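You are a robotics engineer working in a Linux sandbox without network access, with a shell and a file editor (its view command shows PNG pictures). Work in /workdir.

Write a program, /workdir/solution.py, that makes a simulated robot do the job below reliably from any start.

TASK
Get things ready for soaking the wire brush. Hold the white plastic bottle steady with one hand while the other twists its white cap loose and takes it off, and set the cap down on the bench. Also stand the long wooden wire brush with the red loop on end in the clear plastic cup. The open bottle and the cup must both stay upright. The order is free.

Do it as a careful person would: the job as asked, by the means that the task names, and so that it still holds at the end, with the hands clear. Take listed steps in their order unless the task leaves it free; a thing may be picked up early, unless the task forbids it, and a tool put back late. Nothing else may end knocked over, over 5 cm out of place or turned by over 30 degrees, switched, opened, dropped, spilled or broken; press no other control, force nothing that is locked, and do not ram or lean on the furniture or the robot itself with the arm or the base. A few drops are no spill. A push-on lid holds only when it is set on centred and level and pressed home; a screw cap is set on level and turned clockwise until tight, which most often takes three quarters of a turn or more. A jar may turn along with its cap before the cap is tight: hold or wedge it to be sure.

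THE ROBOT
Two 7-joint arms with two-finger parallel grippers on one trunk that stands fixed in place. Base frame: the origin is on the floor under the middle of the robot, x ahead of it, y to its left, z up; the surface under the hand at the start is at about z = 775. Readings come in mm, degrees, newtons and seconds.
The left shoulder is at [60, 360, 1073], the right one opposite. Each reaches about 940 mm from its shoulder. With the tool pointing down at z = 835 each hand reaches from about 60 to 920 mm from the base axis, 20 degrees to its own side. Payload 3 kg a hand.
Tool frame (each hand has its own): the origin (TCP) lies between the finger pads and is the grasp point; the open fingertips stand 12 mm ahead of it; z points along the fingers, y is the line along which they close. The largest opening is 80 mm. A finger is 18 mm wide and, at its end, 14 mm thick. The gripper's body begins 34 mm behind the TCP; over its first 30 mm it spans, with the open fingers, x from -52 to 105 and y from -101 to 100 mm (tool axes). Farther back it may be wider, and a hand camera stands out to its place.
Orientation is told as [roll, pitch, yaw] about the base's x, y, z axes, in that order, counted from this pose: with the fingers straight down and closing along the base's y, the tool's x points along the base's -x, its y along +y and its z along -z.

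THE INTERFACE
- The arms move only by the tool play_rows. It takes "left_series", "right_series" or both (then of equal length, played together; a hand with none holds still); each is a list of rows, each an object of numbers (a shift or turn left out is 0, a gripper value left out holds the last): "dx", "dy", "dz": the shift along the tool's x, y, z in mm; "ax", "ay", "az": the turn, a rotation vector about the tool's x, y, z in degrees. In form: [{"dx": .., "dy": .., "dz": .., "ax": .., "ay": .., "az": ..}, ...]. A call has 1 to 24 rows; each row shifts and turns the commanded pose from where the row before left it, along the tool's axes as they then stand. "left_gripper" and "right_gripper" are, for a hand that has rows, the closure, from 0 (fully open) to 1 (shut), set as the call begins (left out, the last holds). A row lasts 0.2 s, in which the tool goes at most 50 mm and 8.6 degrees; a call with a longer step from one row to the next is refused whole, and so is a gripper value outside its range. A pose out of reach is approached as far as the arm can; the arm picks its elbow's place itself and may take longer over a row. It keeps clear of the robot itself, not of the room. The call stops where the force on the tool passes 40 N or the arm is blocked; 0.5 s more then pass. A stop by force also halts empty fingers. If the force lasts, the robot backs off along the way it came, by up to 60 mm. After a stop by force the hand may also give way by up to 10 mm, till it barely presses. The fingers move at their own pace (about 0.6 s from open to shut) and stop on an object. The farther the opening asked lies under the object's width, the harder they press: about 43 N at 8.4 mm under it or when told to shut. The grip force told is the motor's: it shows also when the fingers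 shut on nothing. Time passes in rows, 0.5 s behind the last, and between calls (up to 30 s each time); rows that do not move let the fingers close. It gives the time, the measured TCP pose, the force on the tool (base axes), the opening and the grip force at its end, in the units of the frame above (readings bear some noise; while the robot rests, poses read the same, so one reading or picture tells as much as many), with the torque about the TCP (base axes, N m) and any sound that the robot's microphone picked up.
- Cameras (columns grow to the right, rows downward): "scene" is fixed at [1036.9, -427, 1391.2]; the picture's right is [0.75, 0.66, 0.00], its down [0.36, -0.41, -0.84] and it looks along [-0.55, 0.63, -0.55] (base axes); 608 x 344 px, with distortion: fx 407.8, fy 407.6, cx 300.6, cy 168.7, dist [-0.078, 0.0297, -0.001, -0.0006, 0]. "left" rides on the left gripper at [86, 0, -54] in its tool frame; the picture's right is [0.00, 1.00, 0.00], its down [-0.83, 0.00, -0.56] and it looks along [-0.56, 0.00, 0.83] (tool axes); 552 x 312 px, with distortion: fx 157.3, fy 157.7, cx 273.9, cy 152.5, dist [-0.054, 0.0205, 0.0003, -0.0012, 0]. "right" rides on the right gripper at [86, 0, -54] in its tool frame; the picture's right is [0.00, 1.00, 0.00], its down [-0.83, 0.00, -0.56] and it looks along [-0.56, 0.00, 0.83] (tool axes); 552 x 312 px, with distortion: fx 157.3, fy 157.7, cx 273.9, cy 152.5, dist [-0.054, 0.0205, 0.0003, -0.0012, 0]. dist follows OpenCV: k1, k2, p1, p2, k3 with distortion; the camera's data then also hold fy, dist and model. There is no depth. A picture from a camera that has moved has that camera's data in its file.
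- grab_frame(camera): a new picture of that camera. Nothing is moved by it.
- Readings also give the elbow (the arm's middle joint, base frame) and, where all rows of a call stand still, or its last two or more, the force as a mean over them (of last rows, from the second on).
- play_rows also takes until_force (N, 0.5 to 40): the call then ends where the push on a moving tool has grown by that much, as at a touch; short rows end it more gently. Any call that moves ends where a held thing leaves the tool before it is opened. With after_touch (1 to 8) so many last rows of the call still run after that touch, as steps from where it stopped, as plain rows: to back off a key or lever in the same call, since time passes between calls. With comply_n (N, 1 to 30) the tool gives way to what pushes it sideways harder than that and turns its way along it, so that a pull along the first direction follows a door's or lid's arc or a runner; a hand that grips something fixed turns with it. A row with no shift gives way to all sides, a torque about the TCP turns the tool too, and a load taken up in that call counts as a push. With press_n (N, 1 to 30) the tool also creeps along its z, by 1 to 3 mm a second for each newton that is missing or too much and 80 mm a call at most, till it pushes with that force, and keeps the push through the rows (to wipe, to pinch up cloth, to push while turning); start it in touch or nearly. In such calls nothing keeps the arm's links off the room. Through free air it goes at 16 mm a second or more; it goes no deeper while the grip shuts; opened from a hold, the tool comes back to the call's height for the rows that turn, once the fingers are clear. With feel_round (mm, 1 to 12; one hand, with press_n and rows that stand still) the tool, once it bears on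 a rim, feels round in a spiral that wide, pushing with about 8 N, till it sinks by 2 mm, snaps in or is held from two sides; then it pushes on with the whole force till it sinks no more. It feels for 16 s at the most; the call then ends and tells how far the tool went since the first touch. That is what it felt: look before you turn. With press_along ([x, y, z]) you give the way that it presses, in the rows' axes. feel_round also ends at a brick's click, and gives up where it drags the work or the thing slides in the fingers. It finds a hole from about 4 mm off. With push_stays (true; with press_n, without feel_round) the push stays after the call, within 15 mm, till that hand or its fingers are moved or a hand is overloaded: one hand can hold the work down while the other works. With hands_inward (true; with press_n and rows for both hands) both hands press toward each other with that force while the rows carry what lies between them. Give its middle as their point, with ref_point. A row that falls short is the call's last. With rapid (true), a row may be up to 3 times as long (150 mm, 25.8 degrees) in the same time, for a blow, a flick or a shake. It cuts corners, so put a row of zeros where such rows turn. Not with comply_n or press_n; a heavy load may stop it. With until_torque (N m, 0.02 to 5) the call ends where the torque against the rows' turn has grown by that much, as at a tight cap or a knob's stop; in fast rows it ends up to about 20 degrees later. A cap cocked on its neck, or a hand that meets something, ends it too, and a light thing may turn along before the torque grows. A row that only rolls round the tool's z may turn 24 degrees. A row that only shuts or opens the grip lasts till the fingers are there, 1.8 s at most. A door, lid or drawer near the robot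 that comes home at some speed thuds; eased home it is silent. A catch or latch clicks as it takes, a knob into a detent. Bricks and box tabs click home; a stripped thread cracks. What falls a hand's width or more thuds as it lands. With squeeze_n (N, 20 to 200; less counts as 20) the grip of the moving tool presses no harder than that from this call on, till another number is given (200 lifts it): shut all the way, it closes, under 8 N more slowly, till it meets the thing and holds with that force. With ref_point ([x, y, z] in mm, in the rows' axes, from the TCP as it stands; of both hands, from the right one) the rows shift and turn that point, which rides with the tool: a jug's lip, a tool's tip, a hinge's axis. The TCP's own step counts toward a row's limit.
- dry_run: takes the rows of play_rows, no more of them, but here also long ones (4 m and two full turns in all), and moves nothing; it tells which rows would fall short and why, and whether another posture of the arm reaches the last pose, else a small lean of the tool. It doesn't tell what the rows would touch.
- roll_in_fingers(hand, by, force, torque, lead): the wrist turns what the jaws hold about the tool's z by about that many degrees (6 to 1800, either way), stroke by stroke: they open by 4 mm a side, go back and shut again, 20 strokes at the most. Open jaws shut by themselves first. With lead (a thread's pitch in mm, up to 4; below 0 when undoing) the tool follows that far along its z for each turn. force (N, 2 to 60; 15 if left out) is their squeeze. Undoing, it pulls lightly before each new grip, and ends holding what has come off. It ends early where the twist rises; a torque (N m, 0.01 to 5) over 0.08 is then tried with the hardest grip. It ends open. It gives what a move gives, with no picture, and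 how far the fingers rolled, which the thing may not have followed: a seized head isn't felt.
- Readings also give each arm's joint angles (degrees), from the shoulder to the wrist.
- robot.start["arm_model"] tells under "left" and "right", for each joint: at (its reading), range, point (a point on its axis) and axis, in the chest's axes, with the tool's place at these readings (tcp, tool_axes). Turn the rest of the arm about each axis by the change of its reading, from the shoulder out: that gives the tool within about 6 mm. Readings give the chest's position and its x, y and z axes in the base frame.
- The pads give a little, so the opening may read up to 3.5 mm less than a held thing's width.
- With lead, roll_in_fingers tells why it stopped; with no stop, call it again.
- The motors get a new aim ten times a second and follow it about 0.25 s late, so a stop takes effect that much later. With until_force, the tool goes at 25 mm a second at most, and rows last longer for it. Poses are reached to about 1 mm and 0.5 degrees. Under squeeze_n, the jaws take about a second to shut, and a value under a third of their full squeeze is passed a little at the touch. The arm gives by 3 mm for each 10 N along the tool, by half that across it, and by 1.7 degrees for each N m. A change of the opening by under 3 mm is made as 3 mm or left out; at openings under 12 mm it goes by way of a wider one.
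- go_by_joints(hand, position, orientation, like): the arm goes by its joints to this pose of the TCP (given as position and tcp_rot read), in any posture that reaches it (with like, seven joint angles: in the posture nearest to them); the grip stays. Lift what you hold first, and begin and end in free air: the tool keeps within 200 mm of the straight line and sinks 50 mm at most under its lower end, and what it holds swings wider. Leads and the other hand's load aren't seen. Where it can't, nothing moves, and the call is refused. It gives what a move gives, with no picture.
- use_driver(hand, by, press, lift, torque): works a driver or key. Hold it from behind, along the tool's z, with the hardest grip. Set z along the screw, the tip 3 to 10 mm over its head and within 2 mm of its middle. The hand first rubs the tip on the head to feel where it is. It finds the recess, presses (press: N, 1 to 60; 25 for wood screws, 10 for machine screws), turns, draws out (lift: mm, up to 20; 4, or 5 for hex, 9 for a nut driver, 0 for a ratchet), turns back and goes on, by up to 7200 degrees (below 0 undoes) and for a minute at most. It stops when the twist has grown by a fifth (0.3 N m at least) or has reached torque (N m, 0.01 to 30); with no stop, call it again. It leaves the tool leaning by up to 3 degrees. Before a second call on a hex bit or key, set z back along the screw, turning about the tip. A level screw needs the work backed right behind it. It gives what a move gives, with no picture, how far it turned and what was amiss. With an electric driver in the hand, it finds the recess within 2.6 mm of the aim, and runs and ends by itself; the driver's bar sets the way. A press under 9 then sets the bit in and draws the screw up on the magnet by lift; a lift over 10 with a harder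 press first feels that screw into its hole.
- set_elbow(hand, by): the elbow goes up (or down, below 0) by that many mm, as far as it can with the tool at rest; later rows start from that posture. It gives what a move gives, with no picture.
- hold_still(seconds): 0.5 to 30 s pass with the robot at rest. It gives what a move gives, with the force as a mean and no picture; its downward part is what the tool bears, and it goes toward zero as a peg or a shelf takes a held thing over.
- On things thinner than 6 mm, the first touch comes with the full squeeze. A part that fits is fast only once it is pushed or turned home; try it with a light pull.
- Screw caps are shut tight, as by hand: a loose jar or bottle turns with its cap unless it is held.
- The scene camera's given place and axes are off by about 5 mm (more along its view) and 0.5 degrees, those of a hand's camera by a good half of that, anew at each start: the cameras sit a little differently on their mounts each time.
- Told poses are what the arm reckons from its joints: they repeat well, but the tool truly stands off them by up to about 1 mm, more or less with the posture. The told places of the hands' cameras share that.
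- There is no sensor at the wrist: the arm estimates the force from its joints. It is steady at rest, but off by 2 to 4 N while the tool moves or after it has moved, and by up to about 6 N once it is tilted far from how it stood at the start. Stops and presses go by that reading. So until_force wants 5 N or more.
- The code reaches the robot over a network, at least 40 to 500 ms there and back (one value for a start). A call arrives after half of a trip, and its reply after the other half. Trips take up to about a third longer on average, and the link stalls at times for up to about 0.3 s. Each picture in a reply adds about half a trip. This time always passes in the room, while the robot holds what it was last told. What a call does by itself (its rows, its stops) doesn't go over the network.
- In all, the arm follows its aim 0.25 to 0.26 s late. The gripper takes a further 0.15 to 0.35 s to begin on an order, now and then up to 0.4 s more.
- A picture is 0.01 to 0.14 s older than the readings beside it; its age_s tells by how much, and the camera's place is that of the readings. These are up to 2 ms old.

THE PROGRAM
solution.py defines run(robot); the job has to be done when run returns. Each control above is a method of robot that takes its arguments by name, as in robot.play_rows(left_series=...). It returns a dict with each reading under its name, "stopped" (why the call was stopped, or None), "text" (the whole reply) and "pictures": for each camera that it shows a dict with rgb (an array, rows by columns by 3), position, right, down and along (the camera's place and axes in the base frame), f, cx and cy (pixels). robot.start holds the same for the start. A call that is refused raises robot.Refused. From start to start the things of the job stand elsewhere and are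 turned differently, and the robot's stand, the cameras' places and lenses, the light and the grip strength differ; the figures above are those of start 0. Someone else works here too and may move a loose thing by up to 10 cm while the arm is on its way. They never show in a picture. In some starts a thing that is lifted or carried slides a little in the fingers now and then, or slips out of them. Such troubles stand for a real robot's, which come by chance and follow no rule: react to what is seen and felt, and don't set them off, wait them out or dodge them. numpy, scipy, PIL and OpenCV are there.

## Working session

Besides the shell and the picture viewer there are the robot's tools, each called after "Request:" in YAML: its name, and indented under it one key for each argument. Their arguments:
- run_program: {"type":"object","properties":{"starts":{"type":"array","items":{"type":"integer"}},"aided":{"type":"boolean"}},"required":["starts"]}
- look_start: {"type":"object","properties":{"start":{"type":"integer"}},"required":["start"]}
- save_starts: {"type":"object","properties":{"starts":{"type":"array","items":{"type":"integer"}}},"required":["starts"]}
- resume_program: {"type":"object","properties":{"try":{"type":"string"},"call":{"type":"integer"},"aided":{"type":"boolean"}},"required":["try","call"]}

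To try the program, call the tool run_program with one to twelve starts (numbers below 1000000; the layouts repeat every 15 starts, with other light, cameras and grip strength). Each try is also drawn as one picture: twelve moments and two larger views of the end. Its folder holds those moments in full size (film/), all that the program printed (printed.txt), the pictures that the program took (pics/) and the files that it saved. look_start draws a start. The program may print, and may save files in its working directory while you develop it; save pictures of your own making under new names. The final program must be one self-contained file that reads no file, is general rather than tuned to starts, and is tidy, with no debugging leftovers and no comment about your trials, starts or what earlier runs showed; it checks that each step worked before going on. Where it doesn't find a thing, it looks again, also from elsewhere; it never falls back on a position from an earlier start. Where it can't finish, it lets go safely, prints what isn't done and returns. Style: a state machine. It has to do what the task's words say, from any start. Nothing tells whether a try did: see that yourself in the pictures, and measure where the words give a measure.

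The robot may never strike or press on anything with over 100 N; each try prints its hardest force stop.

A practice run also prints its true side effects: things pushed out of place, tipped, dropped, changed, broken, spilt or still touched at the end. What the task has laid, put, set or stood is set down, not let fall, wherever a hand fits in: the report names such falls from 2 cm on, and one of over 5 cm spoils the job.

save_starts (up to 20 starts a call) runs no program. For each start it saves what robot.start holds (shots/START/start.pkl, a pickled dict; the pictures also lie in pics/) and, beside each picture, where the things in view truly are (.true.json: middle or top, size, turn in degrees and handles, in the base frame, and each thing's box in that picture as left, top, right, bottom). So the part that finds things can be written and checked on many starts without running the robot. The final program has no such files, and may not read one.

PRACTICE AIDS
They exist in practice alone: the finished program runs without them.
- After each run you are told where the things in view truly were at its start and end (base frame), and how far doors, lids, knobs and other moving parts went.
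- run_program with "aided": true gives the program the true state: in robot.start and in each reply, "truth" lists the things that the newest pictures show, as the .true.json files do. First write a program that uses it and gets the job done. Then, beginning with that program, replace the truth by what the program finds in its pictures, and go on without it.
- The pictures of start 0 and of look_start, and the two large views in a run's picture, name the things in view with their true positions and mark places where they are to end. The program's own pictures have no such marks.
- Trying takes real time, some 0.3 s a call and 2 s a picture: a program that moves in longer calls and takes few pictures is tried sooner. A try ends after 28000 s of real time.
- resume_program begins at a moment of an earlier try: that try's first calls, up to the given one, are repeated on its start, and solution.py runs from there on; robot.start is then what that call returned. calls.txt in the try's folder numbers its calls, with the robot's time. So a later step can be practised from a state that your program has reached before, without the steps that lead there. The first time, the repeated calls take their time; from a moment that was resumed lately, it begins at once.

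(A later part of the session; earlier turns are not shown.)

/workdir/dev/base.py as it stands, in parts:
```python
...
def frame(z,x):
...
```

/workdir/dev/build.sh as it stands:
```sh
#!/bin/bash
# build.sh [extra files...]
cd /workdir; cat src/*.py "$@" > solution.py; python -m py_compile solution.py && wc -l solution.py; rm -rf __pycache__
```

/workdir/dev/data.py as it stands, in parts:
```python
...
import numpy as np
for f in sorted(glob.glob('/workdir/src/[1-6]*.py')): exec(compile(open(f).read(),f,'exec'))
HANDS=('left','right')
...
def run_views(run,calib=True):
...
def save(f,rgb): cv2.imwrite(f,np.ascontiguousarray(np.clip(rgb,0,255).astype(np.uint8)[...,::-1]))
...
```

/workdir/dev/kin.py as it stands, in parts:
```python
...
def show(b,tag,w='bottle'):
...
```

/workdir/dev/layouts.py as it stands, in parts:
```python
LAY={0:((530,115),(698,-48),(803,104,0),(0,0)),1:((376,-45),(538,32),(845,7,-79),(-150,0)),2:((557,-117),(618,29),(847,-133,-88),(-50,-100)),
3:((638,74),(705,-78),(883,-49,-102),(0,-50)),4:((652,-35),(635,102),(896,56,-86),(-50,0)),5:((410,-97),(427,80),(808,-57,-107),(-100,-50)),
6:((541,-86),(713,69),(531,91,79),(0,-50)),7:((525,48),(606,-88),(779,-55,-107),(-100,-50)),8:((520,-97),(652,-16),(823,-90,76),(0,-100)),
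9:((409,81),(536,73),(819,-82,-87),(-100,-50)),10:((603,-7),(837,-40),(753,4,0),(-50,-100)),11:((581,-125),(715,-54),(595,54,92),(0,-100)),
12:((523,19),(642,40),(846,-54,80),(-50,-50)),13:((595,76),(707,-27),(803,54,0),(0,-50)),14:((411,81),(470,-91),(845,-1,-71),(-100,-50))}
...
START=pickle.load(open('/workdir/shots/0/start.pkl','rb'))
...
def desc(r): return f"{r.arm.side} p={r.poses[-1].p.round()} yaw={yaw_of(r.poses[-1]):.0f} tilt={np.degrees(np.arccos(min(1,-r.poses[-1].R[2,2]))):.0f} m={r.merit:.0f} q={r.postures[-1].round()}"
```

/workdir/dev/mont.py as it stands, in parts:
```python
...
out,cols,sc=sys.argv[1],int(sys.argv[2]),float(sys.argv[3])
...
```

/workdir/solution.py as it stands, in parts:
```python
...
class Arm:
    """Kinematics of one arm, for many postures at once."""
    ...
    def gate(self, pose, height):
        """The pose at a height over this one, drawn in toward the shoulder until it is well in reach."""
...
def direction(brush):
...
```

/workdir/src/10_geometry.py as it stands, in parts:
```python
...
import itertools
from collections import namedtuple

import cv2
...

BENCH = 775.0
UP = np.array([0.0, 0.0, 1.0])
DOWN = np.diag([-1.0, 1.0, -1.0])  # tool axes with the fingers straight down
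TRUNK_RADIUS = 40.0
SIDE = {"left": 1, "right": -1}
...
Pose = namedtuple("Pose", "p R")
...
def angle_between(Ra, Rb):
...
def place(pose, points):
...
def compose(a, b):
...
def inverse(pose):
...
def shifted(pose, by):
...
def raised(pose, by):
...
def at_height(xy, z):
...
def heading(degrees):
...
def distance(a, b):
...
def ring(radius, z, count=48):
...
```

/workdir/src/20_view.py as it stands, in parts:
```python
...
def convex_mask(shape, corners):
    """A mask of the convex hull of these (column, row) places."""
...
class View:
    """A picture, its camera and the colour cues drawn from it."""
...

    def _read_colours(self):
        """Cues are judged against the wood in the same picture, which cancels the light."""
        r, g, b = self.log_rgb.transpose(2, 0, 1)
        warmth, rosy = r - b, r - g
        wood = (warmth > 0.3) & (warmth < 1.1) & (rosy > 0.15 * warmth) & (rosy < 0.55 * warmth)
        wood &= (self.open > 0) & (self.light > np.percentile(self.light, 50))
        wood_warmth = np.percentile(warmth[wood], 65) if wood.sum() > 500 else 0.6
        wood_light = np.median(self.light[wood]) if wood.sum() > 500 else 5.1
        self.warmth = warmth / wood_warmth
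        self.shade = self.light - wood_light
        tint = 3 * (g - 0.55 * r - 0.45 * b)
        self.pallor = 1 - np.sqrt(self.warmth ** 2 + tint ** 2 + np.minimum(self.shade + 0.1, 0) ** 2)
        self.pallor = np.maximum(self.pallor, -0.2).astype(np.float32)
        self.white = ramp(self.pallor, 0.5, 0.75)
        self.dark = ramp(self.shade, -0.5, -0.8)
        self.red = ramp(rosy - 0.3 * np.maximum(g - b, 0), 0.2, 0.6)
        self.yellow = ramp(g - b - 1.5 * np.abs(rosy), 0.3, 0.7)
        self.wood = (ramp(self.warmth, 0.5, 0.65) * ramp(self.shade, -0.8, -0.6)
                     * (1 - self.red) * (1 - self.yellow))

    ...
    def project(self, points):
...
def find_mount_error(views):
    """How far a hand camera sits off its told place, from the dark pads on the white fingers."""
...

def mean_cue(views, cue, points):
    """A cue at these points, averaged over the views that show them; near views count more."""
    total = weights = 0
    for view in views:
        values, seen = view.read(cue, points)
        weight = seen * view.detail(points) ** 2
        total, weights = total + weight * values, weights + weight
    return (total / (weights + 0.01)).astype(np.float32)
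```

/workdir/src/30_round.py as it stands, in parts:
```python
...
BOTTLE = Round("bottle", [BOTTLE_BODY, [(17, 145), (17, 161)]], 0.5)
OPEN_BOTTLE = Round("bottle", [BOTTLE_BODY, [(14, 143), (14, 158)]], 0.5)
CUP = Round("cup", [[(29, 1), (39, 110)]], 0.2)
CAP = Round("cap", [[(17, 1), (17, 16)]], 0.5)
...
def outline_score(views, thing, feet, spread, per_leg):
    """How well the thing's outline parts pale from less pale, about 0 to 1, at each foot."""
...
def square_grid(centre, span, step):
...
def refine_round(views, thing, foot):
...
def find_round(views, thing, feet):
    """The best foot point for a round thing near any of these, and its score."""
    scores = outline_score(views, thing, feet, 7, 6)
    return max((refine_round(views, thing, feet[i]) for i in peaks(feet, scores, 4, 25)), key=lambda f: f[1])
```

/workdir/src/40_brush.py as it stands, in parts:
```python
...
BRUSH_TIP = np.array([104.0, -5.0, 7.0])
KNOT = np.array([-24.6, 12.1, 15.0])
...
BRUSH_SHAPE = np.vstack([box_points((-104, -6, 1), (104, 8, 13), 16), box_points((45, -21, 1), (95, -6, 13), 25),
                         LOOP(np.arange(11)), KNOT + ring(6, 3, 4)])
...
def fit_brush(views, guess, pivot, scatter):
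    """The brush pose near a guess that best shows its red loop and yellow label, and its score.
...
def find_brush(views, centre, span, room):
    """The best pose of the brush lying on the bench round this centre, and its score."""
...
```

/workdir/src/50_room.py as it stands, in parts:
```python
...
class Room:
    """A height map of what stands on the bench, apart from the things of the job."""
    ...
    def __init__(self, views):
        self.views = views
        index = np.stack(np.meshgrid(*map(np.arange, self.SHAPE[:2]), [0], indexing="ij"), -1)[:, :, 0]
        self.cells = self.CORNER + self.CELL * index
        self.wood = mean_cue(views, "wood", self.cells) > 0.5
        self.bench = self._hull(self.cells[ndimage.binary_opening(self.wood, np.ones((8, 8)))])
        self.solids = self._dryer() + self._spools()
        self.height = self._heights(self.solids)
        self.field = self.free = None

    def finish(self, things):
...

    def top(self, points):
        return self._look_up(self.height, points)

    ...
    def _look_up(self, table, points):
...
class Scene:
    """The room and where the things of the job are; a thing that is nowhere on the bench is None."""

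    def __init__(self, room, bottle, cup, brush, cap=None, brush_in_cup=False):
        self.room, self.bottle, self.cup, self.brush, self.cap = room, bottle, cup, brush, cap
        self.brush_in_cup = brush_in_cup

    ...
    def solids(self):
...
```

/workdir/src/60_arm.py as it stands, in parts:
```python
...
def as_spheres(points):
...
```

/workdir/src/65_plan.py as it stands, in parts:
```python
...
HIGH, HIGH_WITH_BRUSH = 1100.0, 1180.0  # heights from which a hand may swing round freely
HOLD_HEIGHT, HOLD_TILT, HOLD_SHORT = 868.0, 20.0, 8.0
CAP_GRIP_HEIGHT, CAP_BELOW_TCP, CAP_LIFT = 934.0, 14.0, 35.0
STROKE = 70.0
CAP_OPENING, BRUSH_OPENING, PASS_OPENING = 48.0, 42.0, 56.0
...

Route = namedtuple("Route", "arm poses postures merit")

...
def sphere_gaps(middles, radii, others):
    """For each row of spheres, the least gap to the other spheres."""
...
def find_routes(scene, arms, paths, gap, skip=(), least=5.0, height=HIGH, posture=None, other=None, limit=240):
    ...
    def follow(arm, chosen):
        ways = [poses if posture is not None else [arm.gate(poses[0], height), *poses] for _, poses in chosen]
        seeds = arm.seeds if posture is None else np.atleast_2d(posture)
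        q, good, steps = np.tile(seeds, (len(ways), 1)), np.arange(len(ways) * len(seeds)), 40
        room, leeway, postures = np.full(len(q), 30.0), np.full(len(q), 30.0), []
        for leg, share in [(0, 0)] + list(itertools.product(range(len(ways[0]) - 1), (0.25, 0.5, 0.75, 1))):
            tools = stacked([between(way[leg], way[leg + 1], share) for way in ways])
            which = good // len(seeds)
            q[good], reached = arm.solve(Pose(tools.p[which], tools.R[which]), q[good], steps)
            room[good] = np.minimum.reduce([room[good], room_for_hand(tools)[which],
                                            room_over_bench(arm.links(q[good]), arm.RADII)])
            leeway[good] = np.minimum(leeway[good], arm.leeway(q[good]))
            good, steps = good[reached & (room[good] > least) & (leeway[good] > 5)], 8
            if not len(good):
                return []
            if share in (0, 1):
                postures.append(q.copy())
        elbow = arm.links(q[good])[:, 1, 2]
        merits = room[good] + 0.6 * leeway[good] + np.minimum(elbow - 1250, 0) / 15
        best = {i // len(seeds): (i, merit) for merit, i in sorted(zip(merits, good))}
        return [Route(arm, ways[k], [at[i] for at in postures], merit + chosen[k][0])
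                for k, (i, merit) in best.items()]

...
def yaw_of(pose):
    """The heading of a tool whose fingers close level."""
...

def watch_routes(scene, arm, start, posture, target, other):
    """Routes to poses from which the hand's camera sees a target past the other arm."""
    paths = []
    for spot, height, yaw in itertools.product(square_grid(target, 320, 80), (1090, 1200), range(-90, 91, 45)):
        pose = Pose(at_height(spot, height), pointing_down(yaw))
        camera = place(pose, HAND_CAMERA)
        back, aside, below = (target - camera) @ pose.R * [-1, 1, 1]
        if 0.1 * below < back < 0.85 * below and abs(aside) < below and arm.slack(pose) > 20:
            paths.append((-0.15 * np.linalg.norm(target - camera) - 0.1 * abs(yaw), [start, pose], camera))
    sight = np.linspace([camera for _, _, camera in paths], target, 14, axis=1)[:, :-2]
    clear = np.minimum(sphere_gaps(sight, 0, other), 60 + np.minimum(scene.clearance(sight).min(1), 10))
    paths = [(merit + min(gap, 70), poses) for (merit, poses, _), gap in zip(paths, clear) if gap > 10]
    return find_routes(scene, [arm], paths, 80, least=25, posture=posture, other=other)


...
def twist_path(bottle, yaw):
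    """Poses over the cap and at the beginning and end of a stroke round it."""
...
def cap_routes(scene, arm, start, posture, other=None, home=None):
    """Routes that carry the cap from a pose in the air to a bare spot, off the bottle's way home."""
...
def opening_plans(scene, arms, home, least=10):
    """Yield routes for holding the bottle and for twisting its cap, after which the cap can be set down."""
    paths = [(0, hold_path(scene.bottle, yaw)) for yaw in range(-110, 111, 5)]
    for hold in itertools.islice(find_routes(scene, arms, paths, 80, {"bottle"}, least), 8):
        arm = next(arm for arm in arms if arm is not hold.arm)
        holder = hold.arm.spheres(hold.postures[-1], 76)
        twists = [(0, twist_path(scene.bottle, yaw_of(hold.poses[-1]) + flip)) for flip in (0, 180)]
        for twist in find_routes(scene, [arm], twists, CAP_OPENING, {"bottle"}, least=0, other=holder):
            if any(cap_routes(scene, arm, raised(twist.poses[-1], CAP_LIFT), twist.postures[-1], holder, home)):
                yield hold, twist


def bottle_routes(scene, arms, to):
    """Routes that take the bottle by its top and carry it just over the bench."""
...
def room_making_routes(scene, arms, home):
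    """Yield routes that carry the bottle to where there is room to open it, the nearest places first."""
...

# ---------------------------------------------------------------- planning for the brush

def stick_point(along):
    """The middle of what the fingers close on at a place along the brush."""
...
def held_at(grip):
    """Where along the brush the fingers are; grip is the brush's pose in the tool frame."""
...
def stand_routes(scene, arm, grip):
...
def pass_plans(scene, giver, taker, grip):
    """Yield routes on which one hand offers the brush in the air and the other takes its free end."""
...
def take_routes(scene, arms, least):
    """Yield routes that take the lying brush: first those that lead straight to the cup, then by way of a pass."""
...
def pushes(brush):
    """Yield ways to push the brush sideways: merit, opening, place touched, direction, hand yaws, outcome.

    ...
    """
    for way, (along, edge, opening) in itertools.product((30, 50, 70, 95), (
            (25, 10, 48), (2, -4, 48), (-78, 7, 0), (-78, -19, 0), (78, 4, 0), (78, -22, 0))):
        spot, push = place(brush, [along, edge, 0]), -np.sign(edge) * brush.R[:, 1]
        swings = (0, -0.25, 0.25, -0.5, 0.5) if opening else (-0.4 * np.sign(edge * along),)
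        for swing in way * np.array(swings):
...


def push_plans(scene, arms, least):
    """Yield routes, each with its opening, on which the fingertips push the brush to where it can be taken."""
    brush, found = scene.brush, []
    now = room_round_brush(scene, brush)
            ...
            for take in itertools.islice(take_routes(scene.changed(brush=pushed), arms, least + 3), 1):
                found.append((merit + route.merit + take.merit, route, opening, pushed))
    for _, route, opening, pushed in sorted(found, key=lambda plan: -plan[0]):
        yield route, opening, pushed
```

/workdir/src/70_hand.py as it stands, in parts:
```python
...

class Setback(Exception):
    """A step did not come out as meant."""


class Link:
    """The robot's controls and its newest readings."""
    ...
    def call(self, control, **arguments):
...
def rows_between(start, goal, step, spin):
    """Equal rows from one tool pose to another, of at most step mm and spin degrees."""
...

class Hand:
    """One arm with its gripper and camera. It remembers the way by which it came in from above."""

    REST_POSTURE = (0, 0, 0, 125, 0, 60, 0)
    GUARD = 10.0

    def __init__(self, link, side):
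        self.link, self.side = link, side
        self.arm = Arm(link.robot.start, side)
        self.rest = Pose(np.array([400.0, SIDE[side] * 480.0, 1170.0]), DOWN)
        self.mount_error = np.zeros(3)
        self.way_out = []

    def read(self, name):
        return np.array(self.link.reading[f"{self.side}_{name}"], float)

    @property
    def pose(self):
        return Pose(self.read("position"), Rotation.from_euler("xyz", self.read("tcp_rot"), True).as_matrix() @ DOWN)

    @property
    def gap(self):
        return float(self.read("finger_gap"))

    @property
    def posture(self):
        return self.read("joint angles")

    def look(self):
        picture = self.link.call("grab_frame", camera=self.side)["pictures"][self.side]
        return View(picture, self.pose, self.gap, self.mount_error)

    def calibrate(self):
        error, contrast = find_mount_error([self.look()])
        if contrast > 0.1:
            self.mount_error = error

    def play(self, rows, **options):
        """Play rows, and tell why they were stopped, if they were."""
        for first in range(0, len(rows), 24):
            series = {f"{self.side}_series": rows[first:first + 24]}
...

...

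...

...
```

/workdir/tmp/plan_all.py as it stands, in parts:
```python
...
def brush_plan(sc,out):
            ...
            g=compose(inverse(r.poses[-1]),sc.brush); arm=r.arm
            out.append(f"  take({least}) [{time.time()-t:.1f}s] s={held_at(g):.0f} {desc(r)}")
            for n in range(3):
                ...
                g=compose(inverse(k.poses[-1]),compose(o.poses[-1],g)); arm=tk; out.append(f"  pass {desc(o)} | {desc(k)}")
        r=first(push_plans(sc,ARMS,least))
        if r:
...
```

```bash
cd /workdir && python - <<'EOF'
s=open('src/65_plan.py').read()
s=s.replace('''    for way, (along, edge, opening) in itertools.product((30, 50, 70, 95), (
            (25, 10, 48), (2, -4, 48), (-78, 7, 0), (-78, -19, 0), (78, 4, 0), (78, -22, 0))):''','''    places = ((25, 10, 48), (2, -4, 48), (-84, 7, 0), (-84, -19, 0), (-60, 7, 0), (-60, -18, 0), (78, 4, 0),
              (78, -22, 0))
    for way, (along, edge, opening) in itertools.product((30, 50, 70, 95), places):''')
s=s.replace("else (-0.4 * np.sign(edge * along),)","else (-np.degrees(np.sign(edge * along) / (abs(along) + 68)),)")
s=s.replace('''def watch_routes(scene, arm, start, posture, target, other):
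    """Routes to poses from which the hand's camera sees a target past the other arm."""''','''def watch_routes(scene, arm, start, posture, target, screen, other):
    """Routes, clear of the spheres other, to poses from which the camera sees a target past the spheres screen."""''').replace("sphere_gaps(sight, 0, other)","sphere_gaps(sight, 0, screen)")
s=s.replace("            yield hold, twist\n","            yield hold, twist\n")
s=s.replace('''found.append((merit + route.merit + take.merit, route, opening, pushed))
    for _, route, opening, pushed in sorted(found, key=lambda plan: -plan[0]):
        yield route, opening, pushed''','''found.append(route._replace(merit=merit + route.merit + take.merit))
    yield from sorted(found, key=lambda route: -route.merit)''').replace('''def push_plans(scene, arms, least):
    """Yield routes, each with its opening, on which''','''def push_routes(scene, arms, least):
    """Yield routes on which''')
s=s.replace('Route = namedtuple("Route", "arm poses postures merit")','Route = namedtuple("Route", "arm opening poses postures merit")').replace("Route(arm, ways[k],","Route(arm, gap, ways[k],")
open('src/65_plan.py','w').write(s)

s=open('src/20_view.py').read()
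s=s.replace('''    def _read_colours(self):''','''    def hide(self, spheres):
        """Leave out what these spheres (x, y, z, radius) cover; those of no radius outline one body."""
        balls, body = spheres[spheres[:, 3] > 0], spheres[spheres[:, 3] == 0, :3]
        round_shape = np.vstack([ring(1, 0, 8), ring(0.7, 0.7, 6), ring(0.7, -0.7, 6), UP, -UP])
        for points in [ball[:3] + (ball[3] + 5) * round_shape for ball in balls] + [body]:
            ahead = (points - self.origin) @ self.axes[2] > 20
            self.open[convex_mask(self.open.shape, self.project(points[ahead]))] = 0

    def _read_colours(self):''').replace("\n\n\n\n\ndef mean_cue","\n\n\ndef mean_cue")
open('src/20_view.py','w').write(s)

s=open('src/10_geometry.py').read()
s=s.replace("from collections import namedtuple\n","from collections import Counter, namedtuple\nfrom enum import Enum, auto\n")
open('src/10_geometry.py','w').write(s)

s=open('src/70_hand.py').read()
a=s.index('class Hand:')
s=s[:a]+'''class Hand:
    """One arm with its gripper and camera. It remembers the way by which it came in from above.

    load names the thing that it carries, and grip is the pose of a carried brush in the tool frame.
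    """

    REST_POSTURE = (0, 0, 0, 125, 0, 60, 0)
    GUARD = 12.0

    def __init__(self, link, side):
        self.link, self.side = link, side
        self.arm = Arm(link.robot.start, side)
        self.rest = Pose(np.array([400.0, SIDE[side] * 480.0, HIGH_WITH_BRUSH]), DOWN)
        self.mount_error = np.zeros(3)
        self.opening = self.gap
        self.way_out = []
        self.load = self.grip = None

    def read(self, name):
        return np.array(self.link.reading[f"{self.side}_{name}"], float)

    @property
    def pose(self):
        return Pose(self.read("position"), Rotation.from_euler("xyz", self.read("tcp_rot"), True).as_matrix() @ DOWN)

    @property
    def gap(self):
        return float(self.read("finger_gap"))

    @property
    def posture(self):
        return self.read("joint angles")

    @property
    def spheres(self):
        return self.arm.spheres(self.posture, self.gap)

    def look(self):
        picture = self.link.call("grab_frame", camera=self.side)["pictures"][self.side]
        return View(picture, self.pose, self.gap, self.mount_error)

    def calibrate(self):
        error, contrast = find_mount_error([self.look()])
        if contrast > 0.1:
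            self.mount_error = error

    def play(self, rows, **options):
        """Play rows, and tell why they were stopped, if they were."""
        for first in range(0, len(rows), 24):
            series = {f"{self.side}_series": rows[first:first + 24]}
            stopped = self.link.call("play_rows", **series, **options)["stopped"]
            if stopped:
                return stopped
        return None

    def is_at(self, goal, within=4.0):
        return np.linalg.norm(self.pose.p - goal.p) < within and angle_between(self.pose.R, goal.R) < within / 2

    def move(self, goal, step=25.0, gently=False):
        """Go straight to a pose; gently, the hand is slow and stops at a touch."""
        options = {"until_force": self.GUARD} if gently else {}
        for _ in range(2):
            stopped = self.play(rows_between(self.pose, goal, step, step / 3.5) + [{}], **options)
            if stopped:
                raise Setback(f"the {self.side} hand was {stopped}")
            if self.is_at(goal, 1.5):
                return
        if not self.is_at(goal):
            raise Setback(f"the {self.side} hand fell short")

    def advance(self, goal, **options):
        """Move on into the room, to come back the same way."""
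        self.way_out.append(self.pose)
        self.move(goal, **options)

    def feel_to(self, goal, force=6.0):
        """Creep to a pose or to a touch before it, and tell by how much the hand stopped short."""
        self.play(rows_between(self.pose, goal, 1.5, 2.0), until_force=force)
        return float(np.linalg.norm(self.pose.p - goal.p))

    def swing_to(self, goal, posture):
        angles = Rotation.from_matrix(goal.R @ DOWN).as_euler("xyz", degrees=True)
        reply = self.link.call("go_by_joints", hand=self.side, position=goal.p.tolist(),
                               orientation=angles.tolist(), like=np.array(posture, float).tolist())
        if reply["stopped"] or not self.is_at(goal, 8):
            raise Setback(f"the {self.side} hand did not come round ({reply['stopped']})")

    def enter(self, route):
        """Swing to the gate of a route, and have the robot confirm that the rest of it is in reach."""
        if self.load is None:
            self.open(route.opening)
        self.swing_to(route.poses[0], route.postures[0])
        poses = [self.pose, *route.poses[1:]]
        rows = [row for a, b in zip(poses, poses[1:]) for row in rows_between(a, b, 1000, 90)]
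        verdict = self.link.call("dry_run", **{f"{self.side}_series": rows})["text"]
        if "every row is in reach" not in verdict:
            raise Setback(f"the {self.side} hand would not reach: {verdict}")

    def leave(self, keep=0):
        """Go back along the way in, until only so many of its poses are left."""
        while len(self.way_out) > keep:
            self.move(self.way_out.pop(), step=10.0 if self.pose.p[2] < 1000 else 25.0)

    def park(self):
        self.leave()
        if not self.is_at(self.rest, 8):
            self.swing_to(self.rest, self.REST_POSTURE)

    def open(self, gap):
        """Open the fingers, or shut them on nothing; whatever they carried is let go."""
        self.opening, self.load = gap, None
        if abs(self.gap - gap) > 2:
            self.play([{}], **{f"{self.side}_gripper": 1 - gap / 80})

    def shut_on(self, name):
        self.play([{}], squeeze_n=60, **{f"{self.side}_gripper": 1.0})
        self.play([{}])
        self.expect_grip(name)

    def grips(self, name):
        narrowest, widest = WIDTHS[name]
        return narrowest < self.gap < widest

    def expect_grip(self, name):
        if not self.grips(name):
            raise Setback(f"the {self.side} fingers are {self.gap:.0f} mm apart, so they don't hold the {name}")
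'''
s=s.replace('''class Setback(Exception):''','''WIDTHS = {"bottle": (66, 78), "bottle's top": (22, 38), "cap": (26, 38), "brush": (7, 36)}


class Setback(Exception):''')
open('src/70_hand.py','w').write(s)
EOF
cat > src/80_job.py <<'EOF'

# ---------------------------------------------------------------- the job

class State(Enum):
    PREPARE = auto()
    SURVEY = auto()
    CHOOSE = auto()
    MOVE_BOTTLE = auto()
    HOLD_BOTTLE = auto()
    UNSCREW = auto()
    SET_CAP_DOWN = auto()
    PUSH_BRUSH = auto()
    TAKE_BRUSH = auto()
    PASS_BRUSH = auto()
    STAND_BRUSH = auto()
    CLEAR_HANDS = auto()
    FINISH = auto()


class Job:
    """The state machine. Each state is the method of its name and returns the next state.

    Every piece of work ends by clearing the hands and surveying the bench, whether it went well
    or not, and the next piece is chosen from what the survey shows.
    """

    # rounds of (distance to the side, height, distances ahead) from which each hand looks over the bench
    LOOKOUTS = ((110, 1090, (380, 560, 740)), (10, 1130, (300, 470, 650)), (260, 1110, (340, 560, 760)))
    BOTTLE_SEEN, CUP_SEEN, CAP_SEEN, BRUSH_SEEN, BRUSH_SEEN_CLOSE = 0.38, 0.42, 0.3, 0.14, 0.4
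    BOTTLE_LEEWAY = 40.0
    MOST_STROKES, THREAD_LEAD = 14, 3.0
    MOST_TRIES = 6

    def __init__(self, robot):
        link = Link(robot)
        self.hands = {side: Hand(link, side) for side in SIDE}
        self.arms = [hand.arm for hand in self.hands.values()]
        self.scene = self.plan = self.holder = None
        self.bottle_home = self.cap_spot = None
        self.cap_off = self.bottle_moved = False
        self.visits, self.failures = Counter(), Counter()

    def run(self):
        state = State.PREPARE
        while state is not None:
            self.visits[state] += 1
            try:
                state = getattr(self, state.name.lower())()
            except Setback as setback:
                print(f"{state.name}: {setback}")
                self.failures[state] += 1
                state = State.FINISH if self.failures[state] > self.MOST_TRIES else State.CLEAR_HANDS

    # ---- helpers

    def other(self, hand):
        return next(each for each in self.hands.values() if each is not hand)

    def carrier(self, name):
        return next((hand for hand in self.hands.values() if hand.load == name), None)

    def option(self, state, options):
        """The best of these options that has not yet failed in this state, if the state has tries left."""
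        if self.visits[state] > self.MOST_TRIES:
            return None
        best = list(itertools.islice(options, self.failures[state] + 1))
        return best[self.failures[state] % len(best)] if best else None

    def look(self, hand):
        view = hand.look()
        view.hide(self.other(hand).spheres)
        return view

    def bottle_shape(self):
        return OPEN_BOTTLE if self.cap_off else BOTTLE

    def free_feet(self, room, centre, span, beside=None):
        """Places round a centre where a round thing may stand."""
        feet = square_grid(at_height(centre, BENCH), span, 8)
        feet = feet[room.is_open_bench(feet)]
        return feet if beside is None else feet[np.linalg.norm(feet - beside, axis=1) > 60]

    def expect_unmoved(self, views):
        """Make sure that neither the bottle nor the cup shows anywhere but where it was."""
        scene = self.scene
        for thing, foot, beside, enough in ((self.bottle_shape(), scene.bottle, scene.cup, self.BOTTLE_SEEN),
                                            (CUP, scene.cup, scene.bottle, self.CUP_SEEN)):
            if foot is not None:
                there, score = find_round(views, thing, self.free_feet(scene.room, foot, 120, beside))
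                if score > enough and distance(there, foot) > 10:
                    raise Setback(f"the {thing.name} is {distance(there, foot):.0f} mm from where it was")

    def come_near(self, route, target):
        """Bring a hand to the first pose past its route's gate, watched by the other; give both views."""
        hand = self.hands[route.arm.side]
        watcher = self.other(hand)
        hand.enter(route)
        shapes = [route.arm.spheres(posture, route.opening) for posture in route.postures]
        if hand.load == "brush":
            shapes[0] = np.vstack([shapes[0], as_spheres(place(compose(hand.pose, hand.grip), BRUSH_SHAPE))])
        watch = next(watch_routes(self.scene, watcher.arm, watcher.pose, watcher.posture, target,
                                  np.vstack(shapes[:2]), np.vstack(shapes)), None)
        watcher.open(80)
        if watch is not None:
            watcher.advance(watch.poses[-1], step=30)
        self.expect_unmoved([self.look(watcher)])
        hand.advance(route.poses[1], step=20)
        views = [self.look(hand), self.look(watcher)]
        self.expect_unmoved(views)
        return hand, views

    def come_near_bottle(self, route):
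        """Come near the bottle, see it again, and give the hand and the route's poses put right."""
        hand, views = self.come_near(route, self.scene.bottle + 90 * UP)
        foot, score = refine_round(views, self.bottle_shape(), self.scene.bottle)
        if score < 0.7 * self.BOTTLE_SEEN or distance(foot, self.scene.bottle) > 9:
            raise Setback("the bottle isn't seen where it was")
        shift = (foot - self.scene.bottle) / 2
        self.scene.bottle = self.scene.bottle + shift
        return hand, [shifted(pose, shift) for pose in route.poses[2:]]

    def come_near_brush(self, route):
        """Come near the lying brush, see it again, and give the hand and the route's poses put right."""
        before = self.scene.brush
        hand, views = self.come_near(route, place(before, KNOT))
        brush, score = fit_brush(views, before, KNOT, (3, 3, 0, 0, 0, 2.5))
        motion = compose(brush, inverse(before))
        poses = [compose(motion, pose) for pose in route.poses[2:]]
        if score < 0.7 * self.BRUSH_SEEN_CLOSE or distance(poses[0].p, route.poses[2].p) > 9:
            raise Setback("the brush isn't seen where it was")
        self.scene.brush = brush
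        return hand, poses

    def see_brush_in(self, hand, views):
        """Measure how the brush lies in a hand, and tell by what angle that differs from the belief."""
        hand.expect_grip("brush")
        believed = compose(hand.pose, hand.grip)
        brush, score = fit_brush(views, believed, inverse(hand.grip).p, (3, 1.5, 2, 4, 9, 5))
        if score < self.BRUSH_SEEN_CLOSE:
            raise Setback(f"the brush isn't seen in the {hand.side} hand")
        hand.grip = compose(inverse(hand.pose), brush)
        return np.degrees(np.arccos(min(brush.R[:, 0] @ believed.R[:, 0], 1)))

    def brush_state(self):
        """What comes next for the hand that carries the brush."""
        hand = self.carrier("brush")
        return State.STAND_BRUSH if any(stand_routes(self.scene, hand.arm, hand.grip)) else State.PASS_BRUSH

    # ---- looking and choosing

    def prepare(self):
        for hand in self.hands.values():
            hand.open(80)
            hand.park()
            hand.calibrate()
        return State.SURVEY

    def survey(self):
        views = []
        for aside, height, aheads in self.LOOKOUTS:
            for side, hand in self.hands.items():
                hand = self.other(hand) if hand.load else hand
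                hand.open(80)
                for ahead in aheads:
                    lookout = Pose(np.array([ahead, SIDE[side] * aside, height], float), DOWN)
                    hand.move(hand.arm.gate(lookout, height), step=30)
                    views.append(self.look(hand))
                hand.park()
            self.scene = self.read_bench(views)
            if not self.missing():
                break
        if not self.bottle_moved:
            self.bottle_home = self.scene.bottle
        return State.CHOOSE

    def read_bench(self, views):
        room = Room(views)

        def locate(thing, enough, centre=BENCH_MIDDLE, span=BENCH_SPAN, beside=None):
            foot, score = find_round(views, thing, self.free_feet(room, centre, span, beside))
            return foot if score > enough else None

        scene = Scene(room, locate(self.bottle_shape(), self.BOTTLE_SEEN))
        scene.cup = locate(CUP, self.CUP_SEEN, beside=scene.bottle)
        if self.cap_spot is not None:
            scene.cap = locate(CAP, self.CAP_SEEN, self.cap_spot, 120, scene.bottle)
        if not self.carrier("brush"):
            scene.brush_in_cup = scene.cup is not None and loop_shows_over(views, scene.cup)
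            if not scene.brush_in_cup:
                brush, score = find_brush(views, BENCH_MIDDLE, BENCH_SPAN, room)
                scene.brush = brush if score > self.BRUSH_SEEN else None
        room.finish(scene.solids())
        return scene

    def missing(self):
        scene = self.scene
        found = {"bottle": scene.bottle is not None, "cup": scene.cup is not None,
                 "cap": scene.cap is not None or not self.cap_off or self.carrier("cap"),
                 "brush": scene.brush is not None or scene.brush_in_cup or self.carrier("brush")}
        return [name for name in found if not found[name]]

    def choose(self):
        if self.carrier("cap"):
            return State.SET_CAP_DOWN
        if self.carrier("brush"):
            return State.FINISH if self.scene.cup is None else self.brush_state()
        for state, options in self.things_to_do():
            self.plan = self.option(state, options)
            if self.plan is not None:
                return state
        return State.FINISH

    def things_to_do(self):
        """Yield the states that would bring the job on, each with its plans, the preferred first."""
        scene, arms, home = self.scene, self.arms, self.bottle_home
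        if scene.bottle is not None and not self.cap_off:
            yield State.HOLD_BOTTLE, opening_plans(scene, arms, home, 10)
            yield State.MOVE_BOTTLE, room_making_routes(scene, arms, home)
            yield State.HOLD_BOTTLE, opening_plans(scene, arms, home, 4)
        if scene.bottle is not None and distance(scene.bottle, home) > self.BOTTLE_LEEWAY:
            yield State.MOVE_BOTTLE, homing_routes(scene, arms, home)
        if scene.brush is not None and scene.cup is not None:
            for least in (14, 9, 5):
                yield State.TAKE_BRUSH, take_routes(scene, arms, least)
                yield State.PUSH_BRUSH, push_routes(scene, arms, least)

    # ---- the bottle

    def move_bottle(self):
        hand, (take, put, over) = self.come_near_bottle(self.plan)
        hand.advance(take, gently=True)
        hand.shut_on("bottle's top")
        self.bottle_moved = True
        try:
            for pose in (take, put):
                hand.move(raised(pose, 8), step=6)
                hand.expect_grip("bottle's top")
        finally:
            hand.feel_to(Pose(at_height(hand.pose.p, take.p[2] - 3), take.R), 8)
            hand.open(CAP_OPENING)
            hand.move(Pose(at_height(hand.pose.p, over.p[2]), over.R), step=10)
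        return State.CLEAR_HANDS

    def hold_bottle(self):
        hand, poses = self.come_near_bottle(self.plan[0])
        self.holder = hand
        for pose in poses:
            hand.advance(pose, gently=True)
        hand.shut_on("bottle")
        self.scene.bottle = at_height(hand.pose.p + HOLD_SHORT * heading(yaw_of(hand.pose)), BENCH)
        return State.UNSCREW

    def unscrew(self):
        route, hand = self.plan[1], self.other(self.holder)
        hand.way_out.clear()
        hand.enter(route)
        over, begin, _ = twist_path(self.scene.bottle, yaw_of(route.poses[-1]) - STROKE / 2)
        hand.advance(over, step=20)
        hand.advance(begin, gently=True)
        rise = self.THREAD_LEAD * STROKE / 360
        for stroke in range(self.MOST_STROKES):
            hand.shut_on("cap")
            self.holder.expect_grip("bottle")
            stopped = hand.play([{"az": -STROKE / 10, "dz": -rise / 10}] * 10 + [{}])
            if stopped:
                raise Setback(f"the twist was {stopped}")
            turned = hand.pose
            if hand.feel_to(raised(turned, 18), 9) < 3 and hand.grips("cap"):
                self.holder.expect_grip("bottle")
                self.cap_off, hand.load = True, "cap"
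                hand.move(raised(turned, CAP_LIFT), step=10)
                return State.SET_CAP_DOWN
            hand.play(rows_between(hand.pose, turned, 1.5, 2.0))
            hand.open(CAP_OPENING)
            hand.move(raised(begin, min((stroke + 1) * rise, 3)))
        raise Setback("the cap doesn't come off")

    def set_cap_down(self):
        hand = self.carrier("cap")
        if not hand.way_out:
            hand.advance(Pose(np.array([550, SIDE[hand.side] * 50, HIGH]), DOWN))
        route = self.option(State.SET_CAP_DOWN, cap_routes(self.scene, hand.arm, hand.pose, hand.posture,
                                                           self.other(hand).spheres, self.bottle_home))
        if route is None:
            raise Setback("there is no bare spot for the cap")
        _, over, down = route.poses
        self.cap_spot = at_height(down.p, BENCH)
        hand.advance(over, step=15)
        self.expect_unmoved([self.look(hand)])
        hand.advance(raised(down, 10), gently=True)
        hand.feel_to(raised(down, -4))
        hand.expect_grip("cap")
        if hand.pose.p[2] > down.p[2] + 6:
            raise Setback("the cap met something above the bench")
        hand.open(CAP_OPENING)
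        return State.CLEAR_HANDS

    # ---- the brush

    def push_brush(self):
        hand, (begin, end) = self.come_near_brush(self.plan)
        hand.advance(begin, gently=True)
        hand.advance(end, gently=True)
        return State.CLEAR_HANDS

    def take_brush(self):
        hand, (grasp,) = self.come_near_brush(self.plan)
        hand.advance(raised(grasp, 20), gently=True)
        if hand.feel_to(grasp, 8) > 4:
            raise Setback("the fingers met something above the bench")
        grip = compose(inverse(hand.pose), self.scene.brush)
        hand.shut_on("brush")
        hand.load, hand.grip, self.scene.brush = "brush", grip, None
        hand.leave(keep=1)
        hand.expect_grip("brush")
        if held_at(grip) < -45:
            self.see_brush_in(hand, [hand.look()])
        self.other(hand).leave()
        hand.leave()
        return self.brush_state()

    def pass_brush(self):
        giver = self.carrier("brush")
        taker = self.other(giver)
        plan = self.option(State.PASS_BRUSH, pass_plans(self.scene, giver.arm, taker.arm, giver.grip))
        if plan is None:
            return State.FINISH
        offer, take = plan
        grasp = compose(inverse(compose(offer.poses[-1], giver.grip)), take.poses[-1])
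        giver.enter(offer)
        taker.enter(take)
        for pose in offer.poses[1:]:
            giver.advance(pose)
        taker.advance(take.poses[1])
        views, goal = [giver.look()], take.poses[-1]
        for back in (90, 50):
            taker.advance(shifted(goal, -back * goal.R[:, 2]), step=15)
            views.append(taker.look())
            self.see_brush_in(giver, views)
            goal = compose(compose(giver.pose, giver.grip), grasp)
            if angle_between(goal.R, take.poses[-1].R) > 20:
                raise Setback("the brush has turned in the fingers")
        taker.move(shifted(goal, -50 * goal.R[:, 2]), step=10)
        taker.advance(goal, gently=True)
        taker.shut_on("brush")
        taker.load, taker.grip = "brush", inverse(grasp)
        giver.open(BRUSH_OPENING)
        giver.leave(keep=2)
        taker.leave()
        giver.park()
        taker.expect_grip("brush")
        if held_at(taker.grip) < -45:
            self.see_brush_in(taker, [taker.look()])
        return self.brush_state()

    def stand_brush(self):
        hand, cup = self.carrier("brush"), self.scene.cup
        route = self.option(State.STAND_BRUSH, stand_routes(self.scene, hand.arm, hand.grip))
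        if route is None:
            return State.FINISH
        planned = hand.grip
        _, views = self.come_near(route, cup + 60 * UP)
        foot, score = refine_round(views, CUP, cup)
        if score < 0.7 * self.CUP_SEEN or distance(foot, cup) > 9:
            raise Setback("the cup isn't seen where it was")
        over, inside, back = route.poses[2:]
        hand.advance(over, step=12)
        if self.see_brush_in(hand, [hand.look(), self.other(hand).look()]) > 6:
            raise Setback("the brush has turned in the fingers")
        shift = inside.R @ (place(planned, BRUSH_TIP) - place(hand.grip, BRUSH_TIP))
        hand.move(shifted(over, shift), step=8)
        hand.advance(shifted(inside, shift + 18 * UP), gently=True)
        hand.feel_to(shifted(inside, shift - 12 * UP))
        hand.expect_grip("brush")
        for opening in (hand.gap + 6, hand.gap + 12, PASS_OPENING):
            hand.open(opening)
        hand.way_out.pop()
        hand.move(shifted(back, shift), step=4)
        return State.CLEAR_HANDS

    # ---- ending

    def clear_hands(self):
        """Take both hands out of the work, the one on the bottle last; what is carried stays held."""
        for hand in sorted(self.hands.values(), key=lambda hand: (hand is self.holder, hand.load is not None)):
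            if hand.load is None or not hand.grips(hand.load):
                hand.open(hand.opening)
            hand.park()
        self.holder = None
        return State.SURVEY

    def finish(self):
        scene = self.scene
        done = {"the bottle is not seen upright": scene and scene.bottle is not None,
                "the cap is not off": self.cap_off,
                "the cap is not seen on the bench": scene and scene.cap is not None,
                "the brush is not in the cup": scene and scene.brush_in_cup}
        left = [text for text in done if not done[text]]
        print("Not done: " + "; ".join(left) if left else "Done.")


def run(robot):
    Job(robot).run()
EOF
python - <<'EOF'
s=open('/workdir/src/50_room.py').read()
s=s.replace('''    def top(self, points):''','''    def is_open_bench(self, points):
        """Whether these points are on the bench and outside the dryer and the spools."""
        return self._look_up(self.open_bench, points) > 0.5

    def top(self, points):''').replace('''        self.field = self.free = None
''','''        self.open_bench = (self.bench & (self.height == BENCH)).astype(np.float32)
        self.field = self.free = None
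''').replace("def __init__(self, room, bottle, cup, brush, cap=None, brush_in_cup=False):","def __init__(self, room, bottle=None, cup=None, brush=None, cap=None, brush_in_cup=False):")
open('/workdir/src/50_room.py','w').write(s)
s=open('/workdir/src/10_geometry.py').read()
s=s.replace("BENCH = 775.0\n","BENCH = 775.0\nBENCH_MIDDLE, BENCH_SPAN = np.array([660.0, 0.0, BENCH]), 400  # the square that is searched\n")
open('/workdir/src/10_geometry.py','w').write(s)
s=open('/workdir/src/40_brush.py').read()
s+='''

def loop_shows_over(views, cup):
    """Whether the views agree on something red in the air over the cup's rim."""
    points = np.vstack([square_grid(at_height(cup, z), 66, 3) for z in range(894, 966, 4)])
    return mean_cue(views, "red", points).max() > 0.5
'''
open('/workdir/src/40_brush.py','w').write(s)
s=open('/workdir/src/30_round.py').read()
s=s.replace('''    scores = outline_score(views, thing, feet, 7, 6)
''','''    if not len(feet):
        return None, 0.0
    scores = outline_score(views, thing, feet, 7, 6)
''')
open('/workdir/src/30_round.py','w').write(s)
s=open('/workdir/src/65_plan.py').read()
s=s.replace('''

# ---------------------------------------------------------------- planning for the brush''','''

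def homing_routes(scene, arms, home):
    """Yield routes that carry the bottle back to where it stood, or else near it."""
    for foot in (home, *(home + ring(15, 0, 8)), *(home + ring(30, 0, 12))):
        yield from bottle_routes(scene, arms, foot)


# ---------------------------------------------------------------- planning for the brush''')
open('/workdir/src/65_plan.py','w').write(s)
EOF
cat > dev/hook.py <<'EOF'

# ---- dev only
import pickle, time
np.set_printoptions(suppress=True, precision=1, linewidth=200)
TRUTH = {}
_call = Link.call
_n = [0]
_state = ['']
LOG = open('log.txt', 'w')
def log(*a): print(*a, file=LOG, flush=True)
def _hooked(self, control, **a):
    for t in self.robot.start.get('truth') or []: TRUTH.setdefault(t['name'], t)
    r = _call(self, control, **a)
    for t in r.get('truth') or []: TRUTH[t['name']] = t
    if control == 'grab_frame':
        _n[0] += 1
        pickle.dump(dict(pic=r['pictures'][a['camera']], truth=dict(TRUTH), cam=a['camera'], state=_state[0],
                         read={k: v for k, v in self.reading.items() if k not in ('pictures', 'truth')}),
                    open(f"shot_{_n[0]:03d}_{a['camera']}.pkl", 'wb'))
        log('   shot', _n[0], a['camera'])
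    elif 'left_position' in r:
        h = a.get('hand') or ('left' if 'left_series' in a else 'right')
        log(f"   {r['clock']:.0f}s {control} {h} {np.array(r[h+'_position'])} F={np.array(r[h+'_contact_force'])} gap={r[h+'_finger_gap']} {'G' if 'until_force' in a else ''} {r['stopped'] or ''}")
    return r
Link.call = _hooked
def _wrap_state(name):
    f = getattr(Job, name)
    def g(self):
        _state[0] = name; t = time.process_time()
        log('==', name)
        try: return f(self)
        except Setback as e: log('!!', e); raise
        finally:
            log('   cpu', round(time.process_time() - t, 1))
            if name == 'survey':
                s = self.scene
                log('scene', s.bottle, s.cup, s.cap, s.brush and (s.brush.p, round(direction(s.brush))), s.brush_in_cup)
                log('truth', *[TRUTH[k]['centre'] for k in ('isopropyl bottle', 'rinse cup', 'isopropyl bottle cap', 'brass brush') if k in TRUTH])
            if name not in ('survey', 'choose', 'clear_hands', 'prepare', 'finish'): print(name, end=' ')
    setattr(Job, name, g)
for _s in State: _wrap_state(_s.name.lower())
def _wrap_fn(name, show):
    f = globals()[name]
    def g(*a, **k):
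        r = f(*a, **k); log('   ', name, show(a, r)); return r
    globals()[name] = g
_wrap_fn('find_round', lambda a, r: f"{a[1].name} {r[0]} {r[1]:.2f}")
_wrap_fn('fit_brush', lambda a, r: f"{r[0].p} score {r[1]:.2f} centre {place(r[0],[0,0,11])} truth {TRUTH.get('brass brush',{}).get('centre')} turn {Rotation.from_matrix(a[1].R.T@r[0].R).as_rotvec(degrees=True)} tipshift {place(r[0],BRUSH_TIP)-place(a[1],BRUSH_TIP)}")
_enter = Hand.enter
def _e(self, route):
    log('   route', self.side, f'merit {route.merit:.0f}', [p.p for p in route.poses], 'yaw', round(yaw_of(route.poses[-1])), 'q', route.postures[-1]); _enter(self, route)
Hand.enter = _e
_shut = Hand.shut_on
def _s(self, name):
    log('   q', self.posture); _shut(self, name)
Hand.shut_on = _s
EOF
sed -i 's/first(push_plans(sc,ARMS,least))/first(push_routes(sc,ARMS,least))/' tmp/plan_all.py
dev/build.sh dev/hook.py; python -m pyflakes solution.py 2>/dev/null | head
```

```text
1576 solution.py
```

Request:
run_program:
  starts: [0]
  aided: true

```text
start 0: the program crashed; ended at 26 s after 19 calls; force stops 0; side effects: none; picture: runs/009_start0/film.png
truly, at the start (base frame, mm): isopropyl bottle middle [530.0, 115.0, 854.0], turned 54.0 degrees; brass brush middle [803.0, 104.0, 786.0], turned 0.0 degrees; rinse cup middle [698.0, -48.0, 830.0], turned -15.0 degrees; isopropyl bottle cap middle [530.0, 115.0, 928.0], turned 54.0 degrees; filament dryer plug middle [490.0, -140.0, 830.0], turned -6.0 degrees; filament dryer lid middle [670.0, -240.0, 888.0], turned to -0.0 degrees (shut 0.0, open 100.0); grey filament spool middle [572.0, 314.0, 808.0], turned -10.0 degrees; silver filament spool middle [580.0, 516.0, 808.0], turned -57.0 degrees; filament dryer middle [685.0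, -240.0, 808.0], turned 90.0 degrees; filament dryer cord middle [490.0, -287.0, 790.0]
truly, at the end (base frame, mm): isopropyl bottle middle [530.0, 115.0, 854.0], turned 54.0 degrees; brass brush middle [803.0, 104.0, 786.0], turned 0.0 degrees; rinse cup middle [698.0, -48.0, 830.0], turned -15.0 degrees; empty spool middle [600.0, -534.0, 836.0], turned 10.0 degrees; silver filament spool middle [580.0, 516.0, 808.0], turned -57.0 degrees; winder take up turntable middle [600.0, -534.0, 800.0], turned to -0.0 degrees (shut 0.0, open 360.0); grey filament spool middle [572.0, 314.0, 808.0], turned -10.0 degrees; filament dryer cord middle [490.0, -287.0, 790.0]
truly, parts that move: filament dryer lid turns from 0 (shut) to 100 (open) degrees: -0 at the start, -0 to -0 on the way, -0 at the end; winder take up turntable turns from 0 (shut) to 360 (open) degrees: -0 at the start, -0 to -0 on the way, -0 at the end; flush cutters handle turns from 0 (shut) to 19 (open) degrees: -0 at the start, -0 to -0 on the way, -0 at the end; flush cutters handle turns from 0 (shut) to 19 (open) degrees: -0 at the start, -0 to -0 on the way, -0 at the end; flush cutters handle turns from 0 (shut) to 19 (open) degrees: -0 at the start, -0 to -0 on the way, -0 at the end; filament dryer start button slides from 0 (shut) to 4 (open) mm: -0 at the start, -0 to -0 on the way, -0 at the end
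Traceback (most recent call last):
  File "solution.py", line 1551, in g
    try: return f(self)
                ~^^^^^^
  File "solution.py", line 1286, in survey
    self.scene = self.read_bench(views)
                 ~~~~~~~~~~~~~~~^^^^^^^
  File "solution.py", line 1309, in read_bench
    room.finish(scene.solids())
                ~~~~~~~~~~~~^^
  File "solution.py", line 522, in solids
    return brush + [cylinder(foot, radius, top) for _, foot, radius, _, top in self._posts()]
                                                                               ~~~~~~~~~~~^^
  File "solution.py", line 517, in _posts
    posts += [("cup", self.cup, 75, 886, 990)] * self.brush_in_cup + [("cap", self.cap, 18, BENCH, 792)]
             ~~~~~~~~~~~~~~~~~~~~~~~~~~~~~~~~~~^~~~~~~~~~~~~~~~~~~
TypeError: can't multiply sequence by non-int of type 'numpy.bool'

During handling of the above exception, another exception occurred:

Traceback (most recent call last):
  File "solution.py", line 1520, in run
    Job(robot).run()
    ~~~~~~~~~~~~~~^^
  File "solution.py", line 1165, in run
    state = getattr(self, state.name.lower())()
  File "solution.py", line 1557, in g
    log('scene', s.bottle, s.cup, s.cap, s.brush and (s.brush.p, round(direction(s.brush))), s.brush_in_cup)
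                 ^^^^^^^^
AttributeError: 'NoneType' object has no attribute 'bottle'
```

```bash
cd /workdir && sed -i 's/return mean_cue(views, "red", points).max() > 0.5/return bool(mean_cue(views, "red", points).max() > 0.5)/' src/40_brush.py && sed -i "s/if name == 'survey':/if name == 'survey' and self.scene:/" dev/hook.py && sed -i "s#src/\[1-6\]\*.py#src/[1-8]*.py#" dev/data.py && cat tmp/room.py | head -30 && cat > dev/offline.py <<'EOF'
exec(open('/workdir/dev/data.py').read()); exec(open('/workdir/dev/layouts.py').read())
class FakeRobot: start=START
def job_for(views,**state):
    j=Job(FakeRobot); vars(j).update(state); j.scene=j.read_bench(views); j.bottle_home=j.scene.bottle; return j
def draw_scene(sc,scale=3):
    r=sc.room; h=r.height; im=np.zeros(h.shape+(3,),np.uint8); im[r.bench]=(60,40,20); im[r.wood]=(120,90,50)
    m=h>BENCH; im[m]=cv2.applyColorMap(np.clip((h-BENCH)*1.7,0,255).astype(np.uint8),cv2.COLORMAP_JET)[...,::-1][m]
    im=cv2.resize(im,None,fx=scale,fy=scale,interpolation=cv2.INTER_NEAREST)
    px=lambda p:tuple(int(v) for v in ((np.array(p)[:2]-r.CORNER[:2])/5*scale+scale/2)[::-1])
    for f,rad,c in ((sc.bottle,38,(255,255,255)),(sc.cup,39,(0,255,255)),(sc.cap,17,(255,0,255))):
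        if f is not None: cv2.circle(im,px(f),int(rad/5*scale),c,1)
    if sc.brush is not None:
        cv2.line(im,px(place(sc.brush,[-104,0,0])),px(place(sc.brush,[104,0,0])),(255,255,0),2); cv2.circle(im,px(place(sc.brush,[-80,0,0])),4,(255,0,0),-1)
    return im[::-1,::-1][10*scale:175*scale,35*scale:-25*scale]
def show_plan(p): return ' | '.join(desc(r) for r in ([p] if isinstance(p,Route) else p)) if p else None
EOF
cat > tmp/t1.py <<'EOF'
exec(open('/workdir/dev/offline.py').read())
for run in sys.argv[1:]:
    vs,err=run_views(run); vs=[v for v in vs if v.cam!='scene' and 1050<v.tool.p[2]<1130][-6:]
    t=time.time(); j=job_for(vs); sc=j.scene; t1=time.time()-t
    print(run,len(vs),sc.bottle,sc.cup,sc.brush.p,round(direction(sc.brush)),f'{t1:.1f}s',LAY[int(run.split('start')[1])%15])
    save('tmp/room_'+run.split('start')[1]+'.png',draw_scene(sc))
    for off in (False,True):
        j.cap_off=off; t=time.time(); st=j.choose(); print('   ',st.name,re.sub(r' q=\[[^]]*\]','',str(show_plan(j.plan))),f'{time.time()-t:.1f}s',flush=True)
EOF
export OMP_NUM_THREADS=1; (python tmp/t1.py runs/009_start0 runs/006_start1 runs/006_start2 > tmp/a.txt 2>&1 &  python tmp/t1.py runs/006_start4 runs/006_start5 runs/006_start6 > tmp/b.txt 2>&1; wait); cat tmp/a.txt tmp/b.txt; python dev/mont.py tmp/m.png 3 0.9 tmp/room_{0,1,2,4,5,6}.png
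```

```text
def draw_room(r,off):
    im=cv2.applyColorMap(((r.height-775)/160*255).clip(0,255).astype(np.uint8),cv2.COLORMAP_TURBO)[...,::-1].copy()
    im[~r.bench]//=2; im[r.wood&(r.height==775)]=(90,70,50)
    im=cv2.resize(im,None,fx=2.5,fy=2.5,interpolation=0)
    def px(x,y): return (int((y+off[1]+650+2.5)/2),int((x+off[0]-150+2.5)/2))
    cv2.rectangle(im,px(530,-365),px(840,-115),(255,255,255));cv2.rectangle(im,px(540,-365),px(790,-115),(255,255,255))
    for x,y,rr in((572,314,100),(773,326,100),(890,-100,22),(940,-100,22)): cv2.circle(im,px(x,y),rr//2,(255,255,255))
    return im[::-1,::-1][:470,130:560]
Traceback (most recent call last):
  File "/workdir/tmp/t1.py", line 5, in <module>
    print(run,len(vs),sc.bottle,sc.cup,sc.brush.p,round(direction(sc.brush)),f'{t1:.1f}s',LAY[int(run.split('start')[1])%15])
                                                        ^^^^^^^^^
NameError: name 'direction' is not defined
Traceback (most recent call last):
  File "/workdir/tmp/t1.py", line 5, in <module>
    print(run,len(vs),sc.bottle,sc.cup,sc.brush.p,round(direction(sc.brush)),f'{t1:.1f}s',LAY[int(run.split('start')[1])%15])
                                       ^^^^^^^^^^
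AttributeError: 'NoneType' object has no attribute 'p'[ WARN:0@0.008] global loadsave.cpp:275 findDecoder imread_('tmp/room_0.png'): can't open/read file: check file path/integrity
Traceback (most recent call last):
  File "/workdir/dev/mont.py", line 6, in <module>
    im=cv2.resize(cv2.imread(f),None,fx=sc,fy=sc,interpolation=cv2.INTER_CUBIC)
cv2.error: OpenCV(4.12.0) /io/opencv/modules/imgproc/src/resize.cpp:4208: error: (-215:Assertion failed) !ssize.empty() in function 'resize'
```

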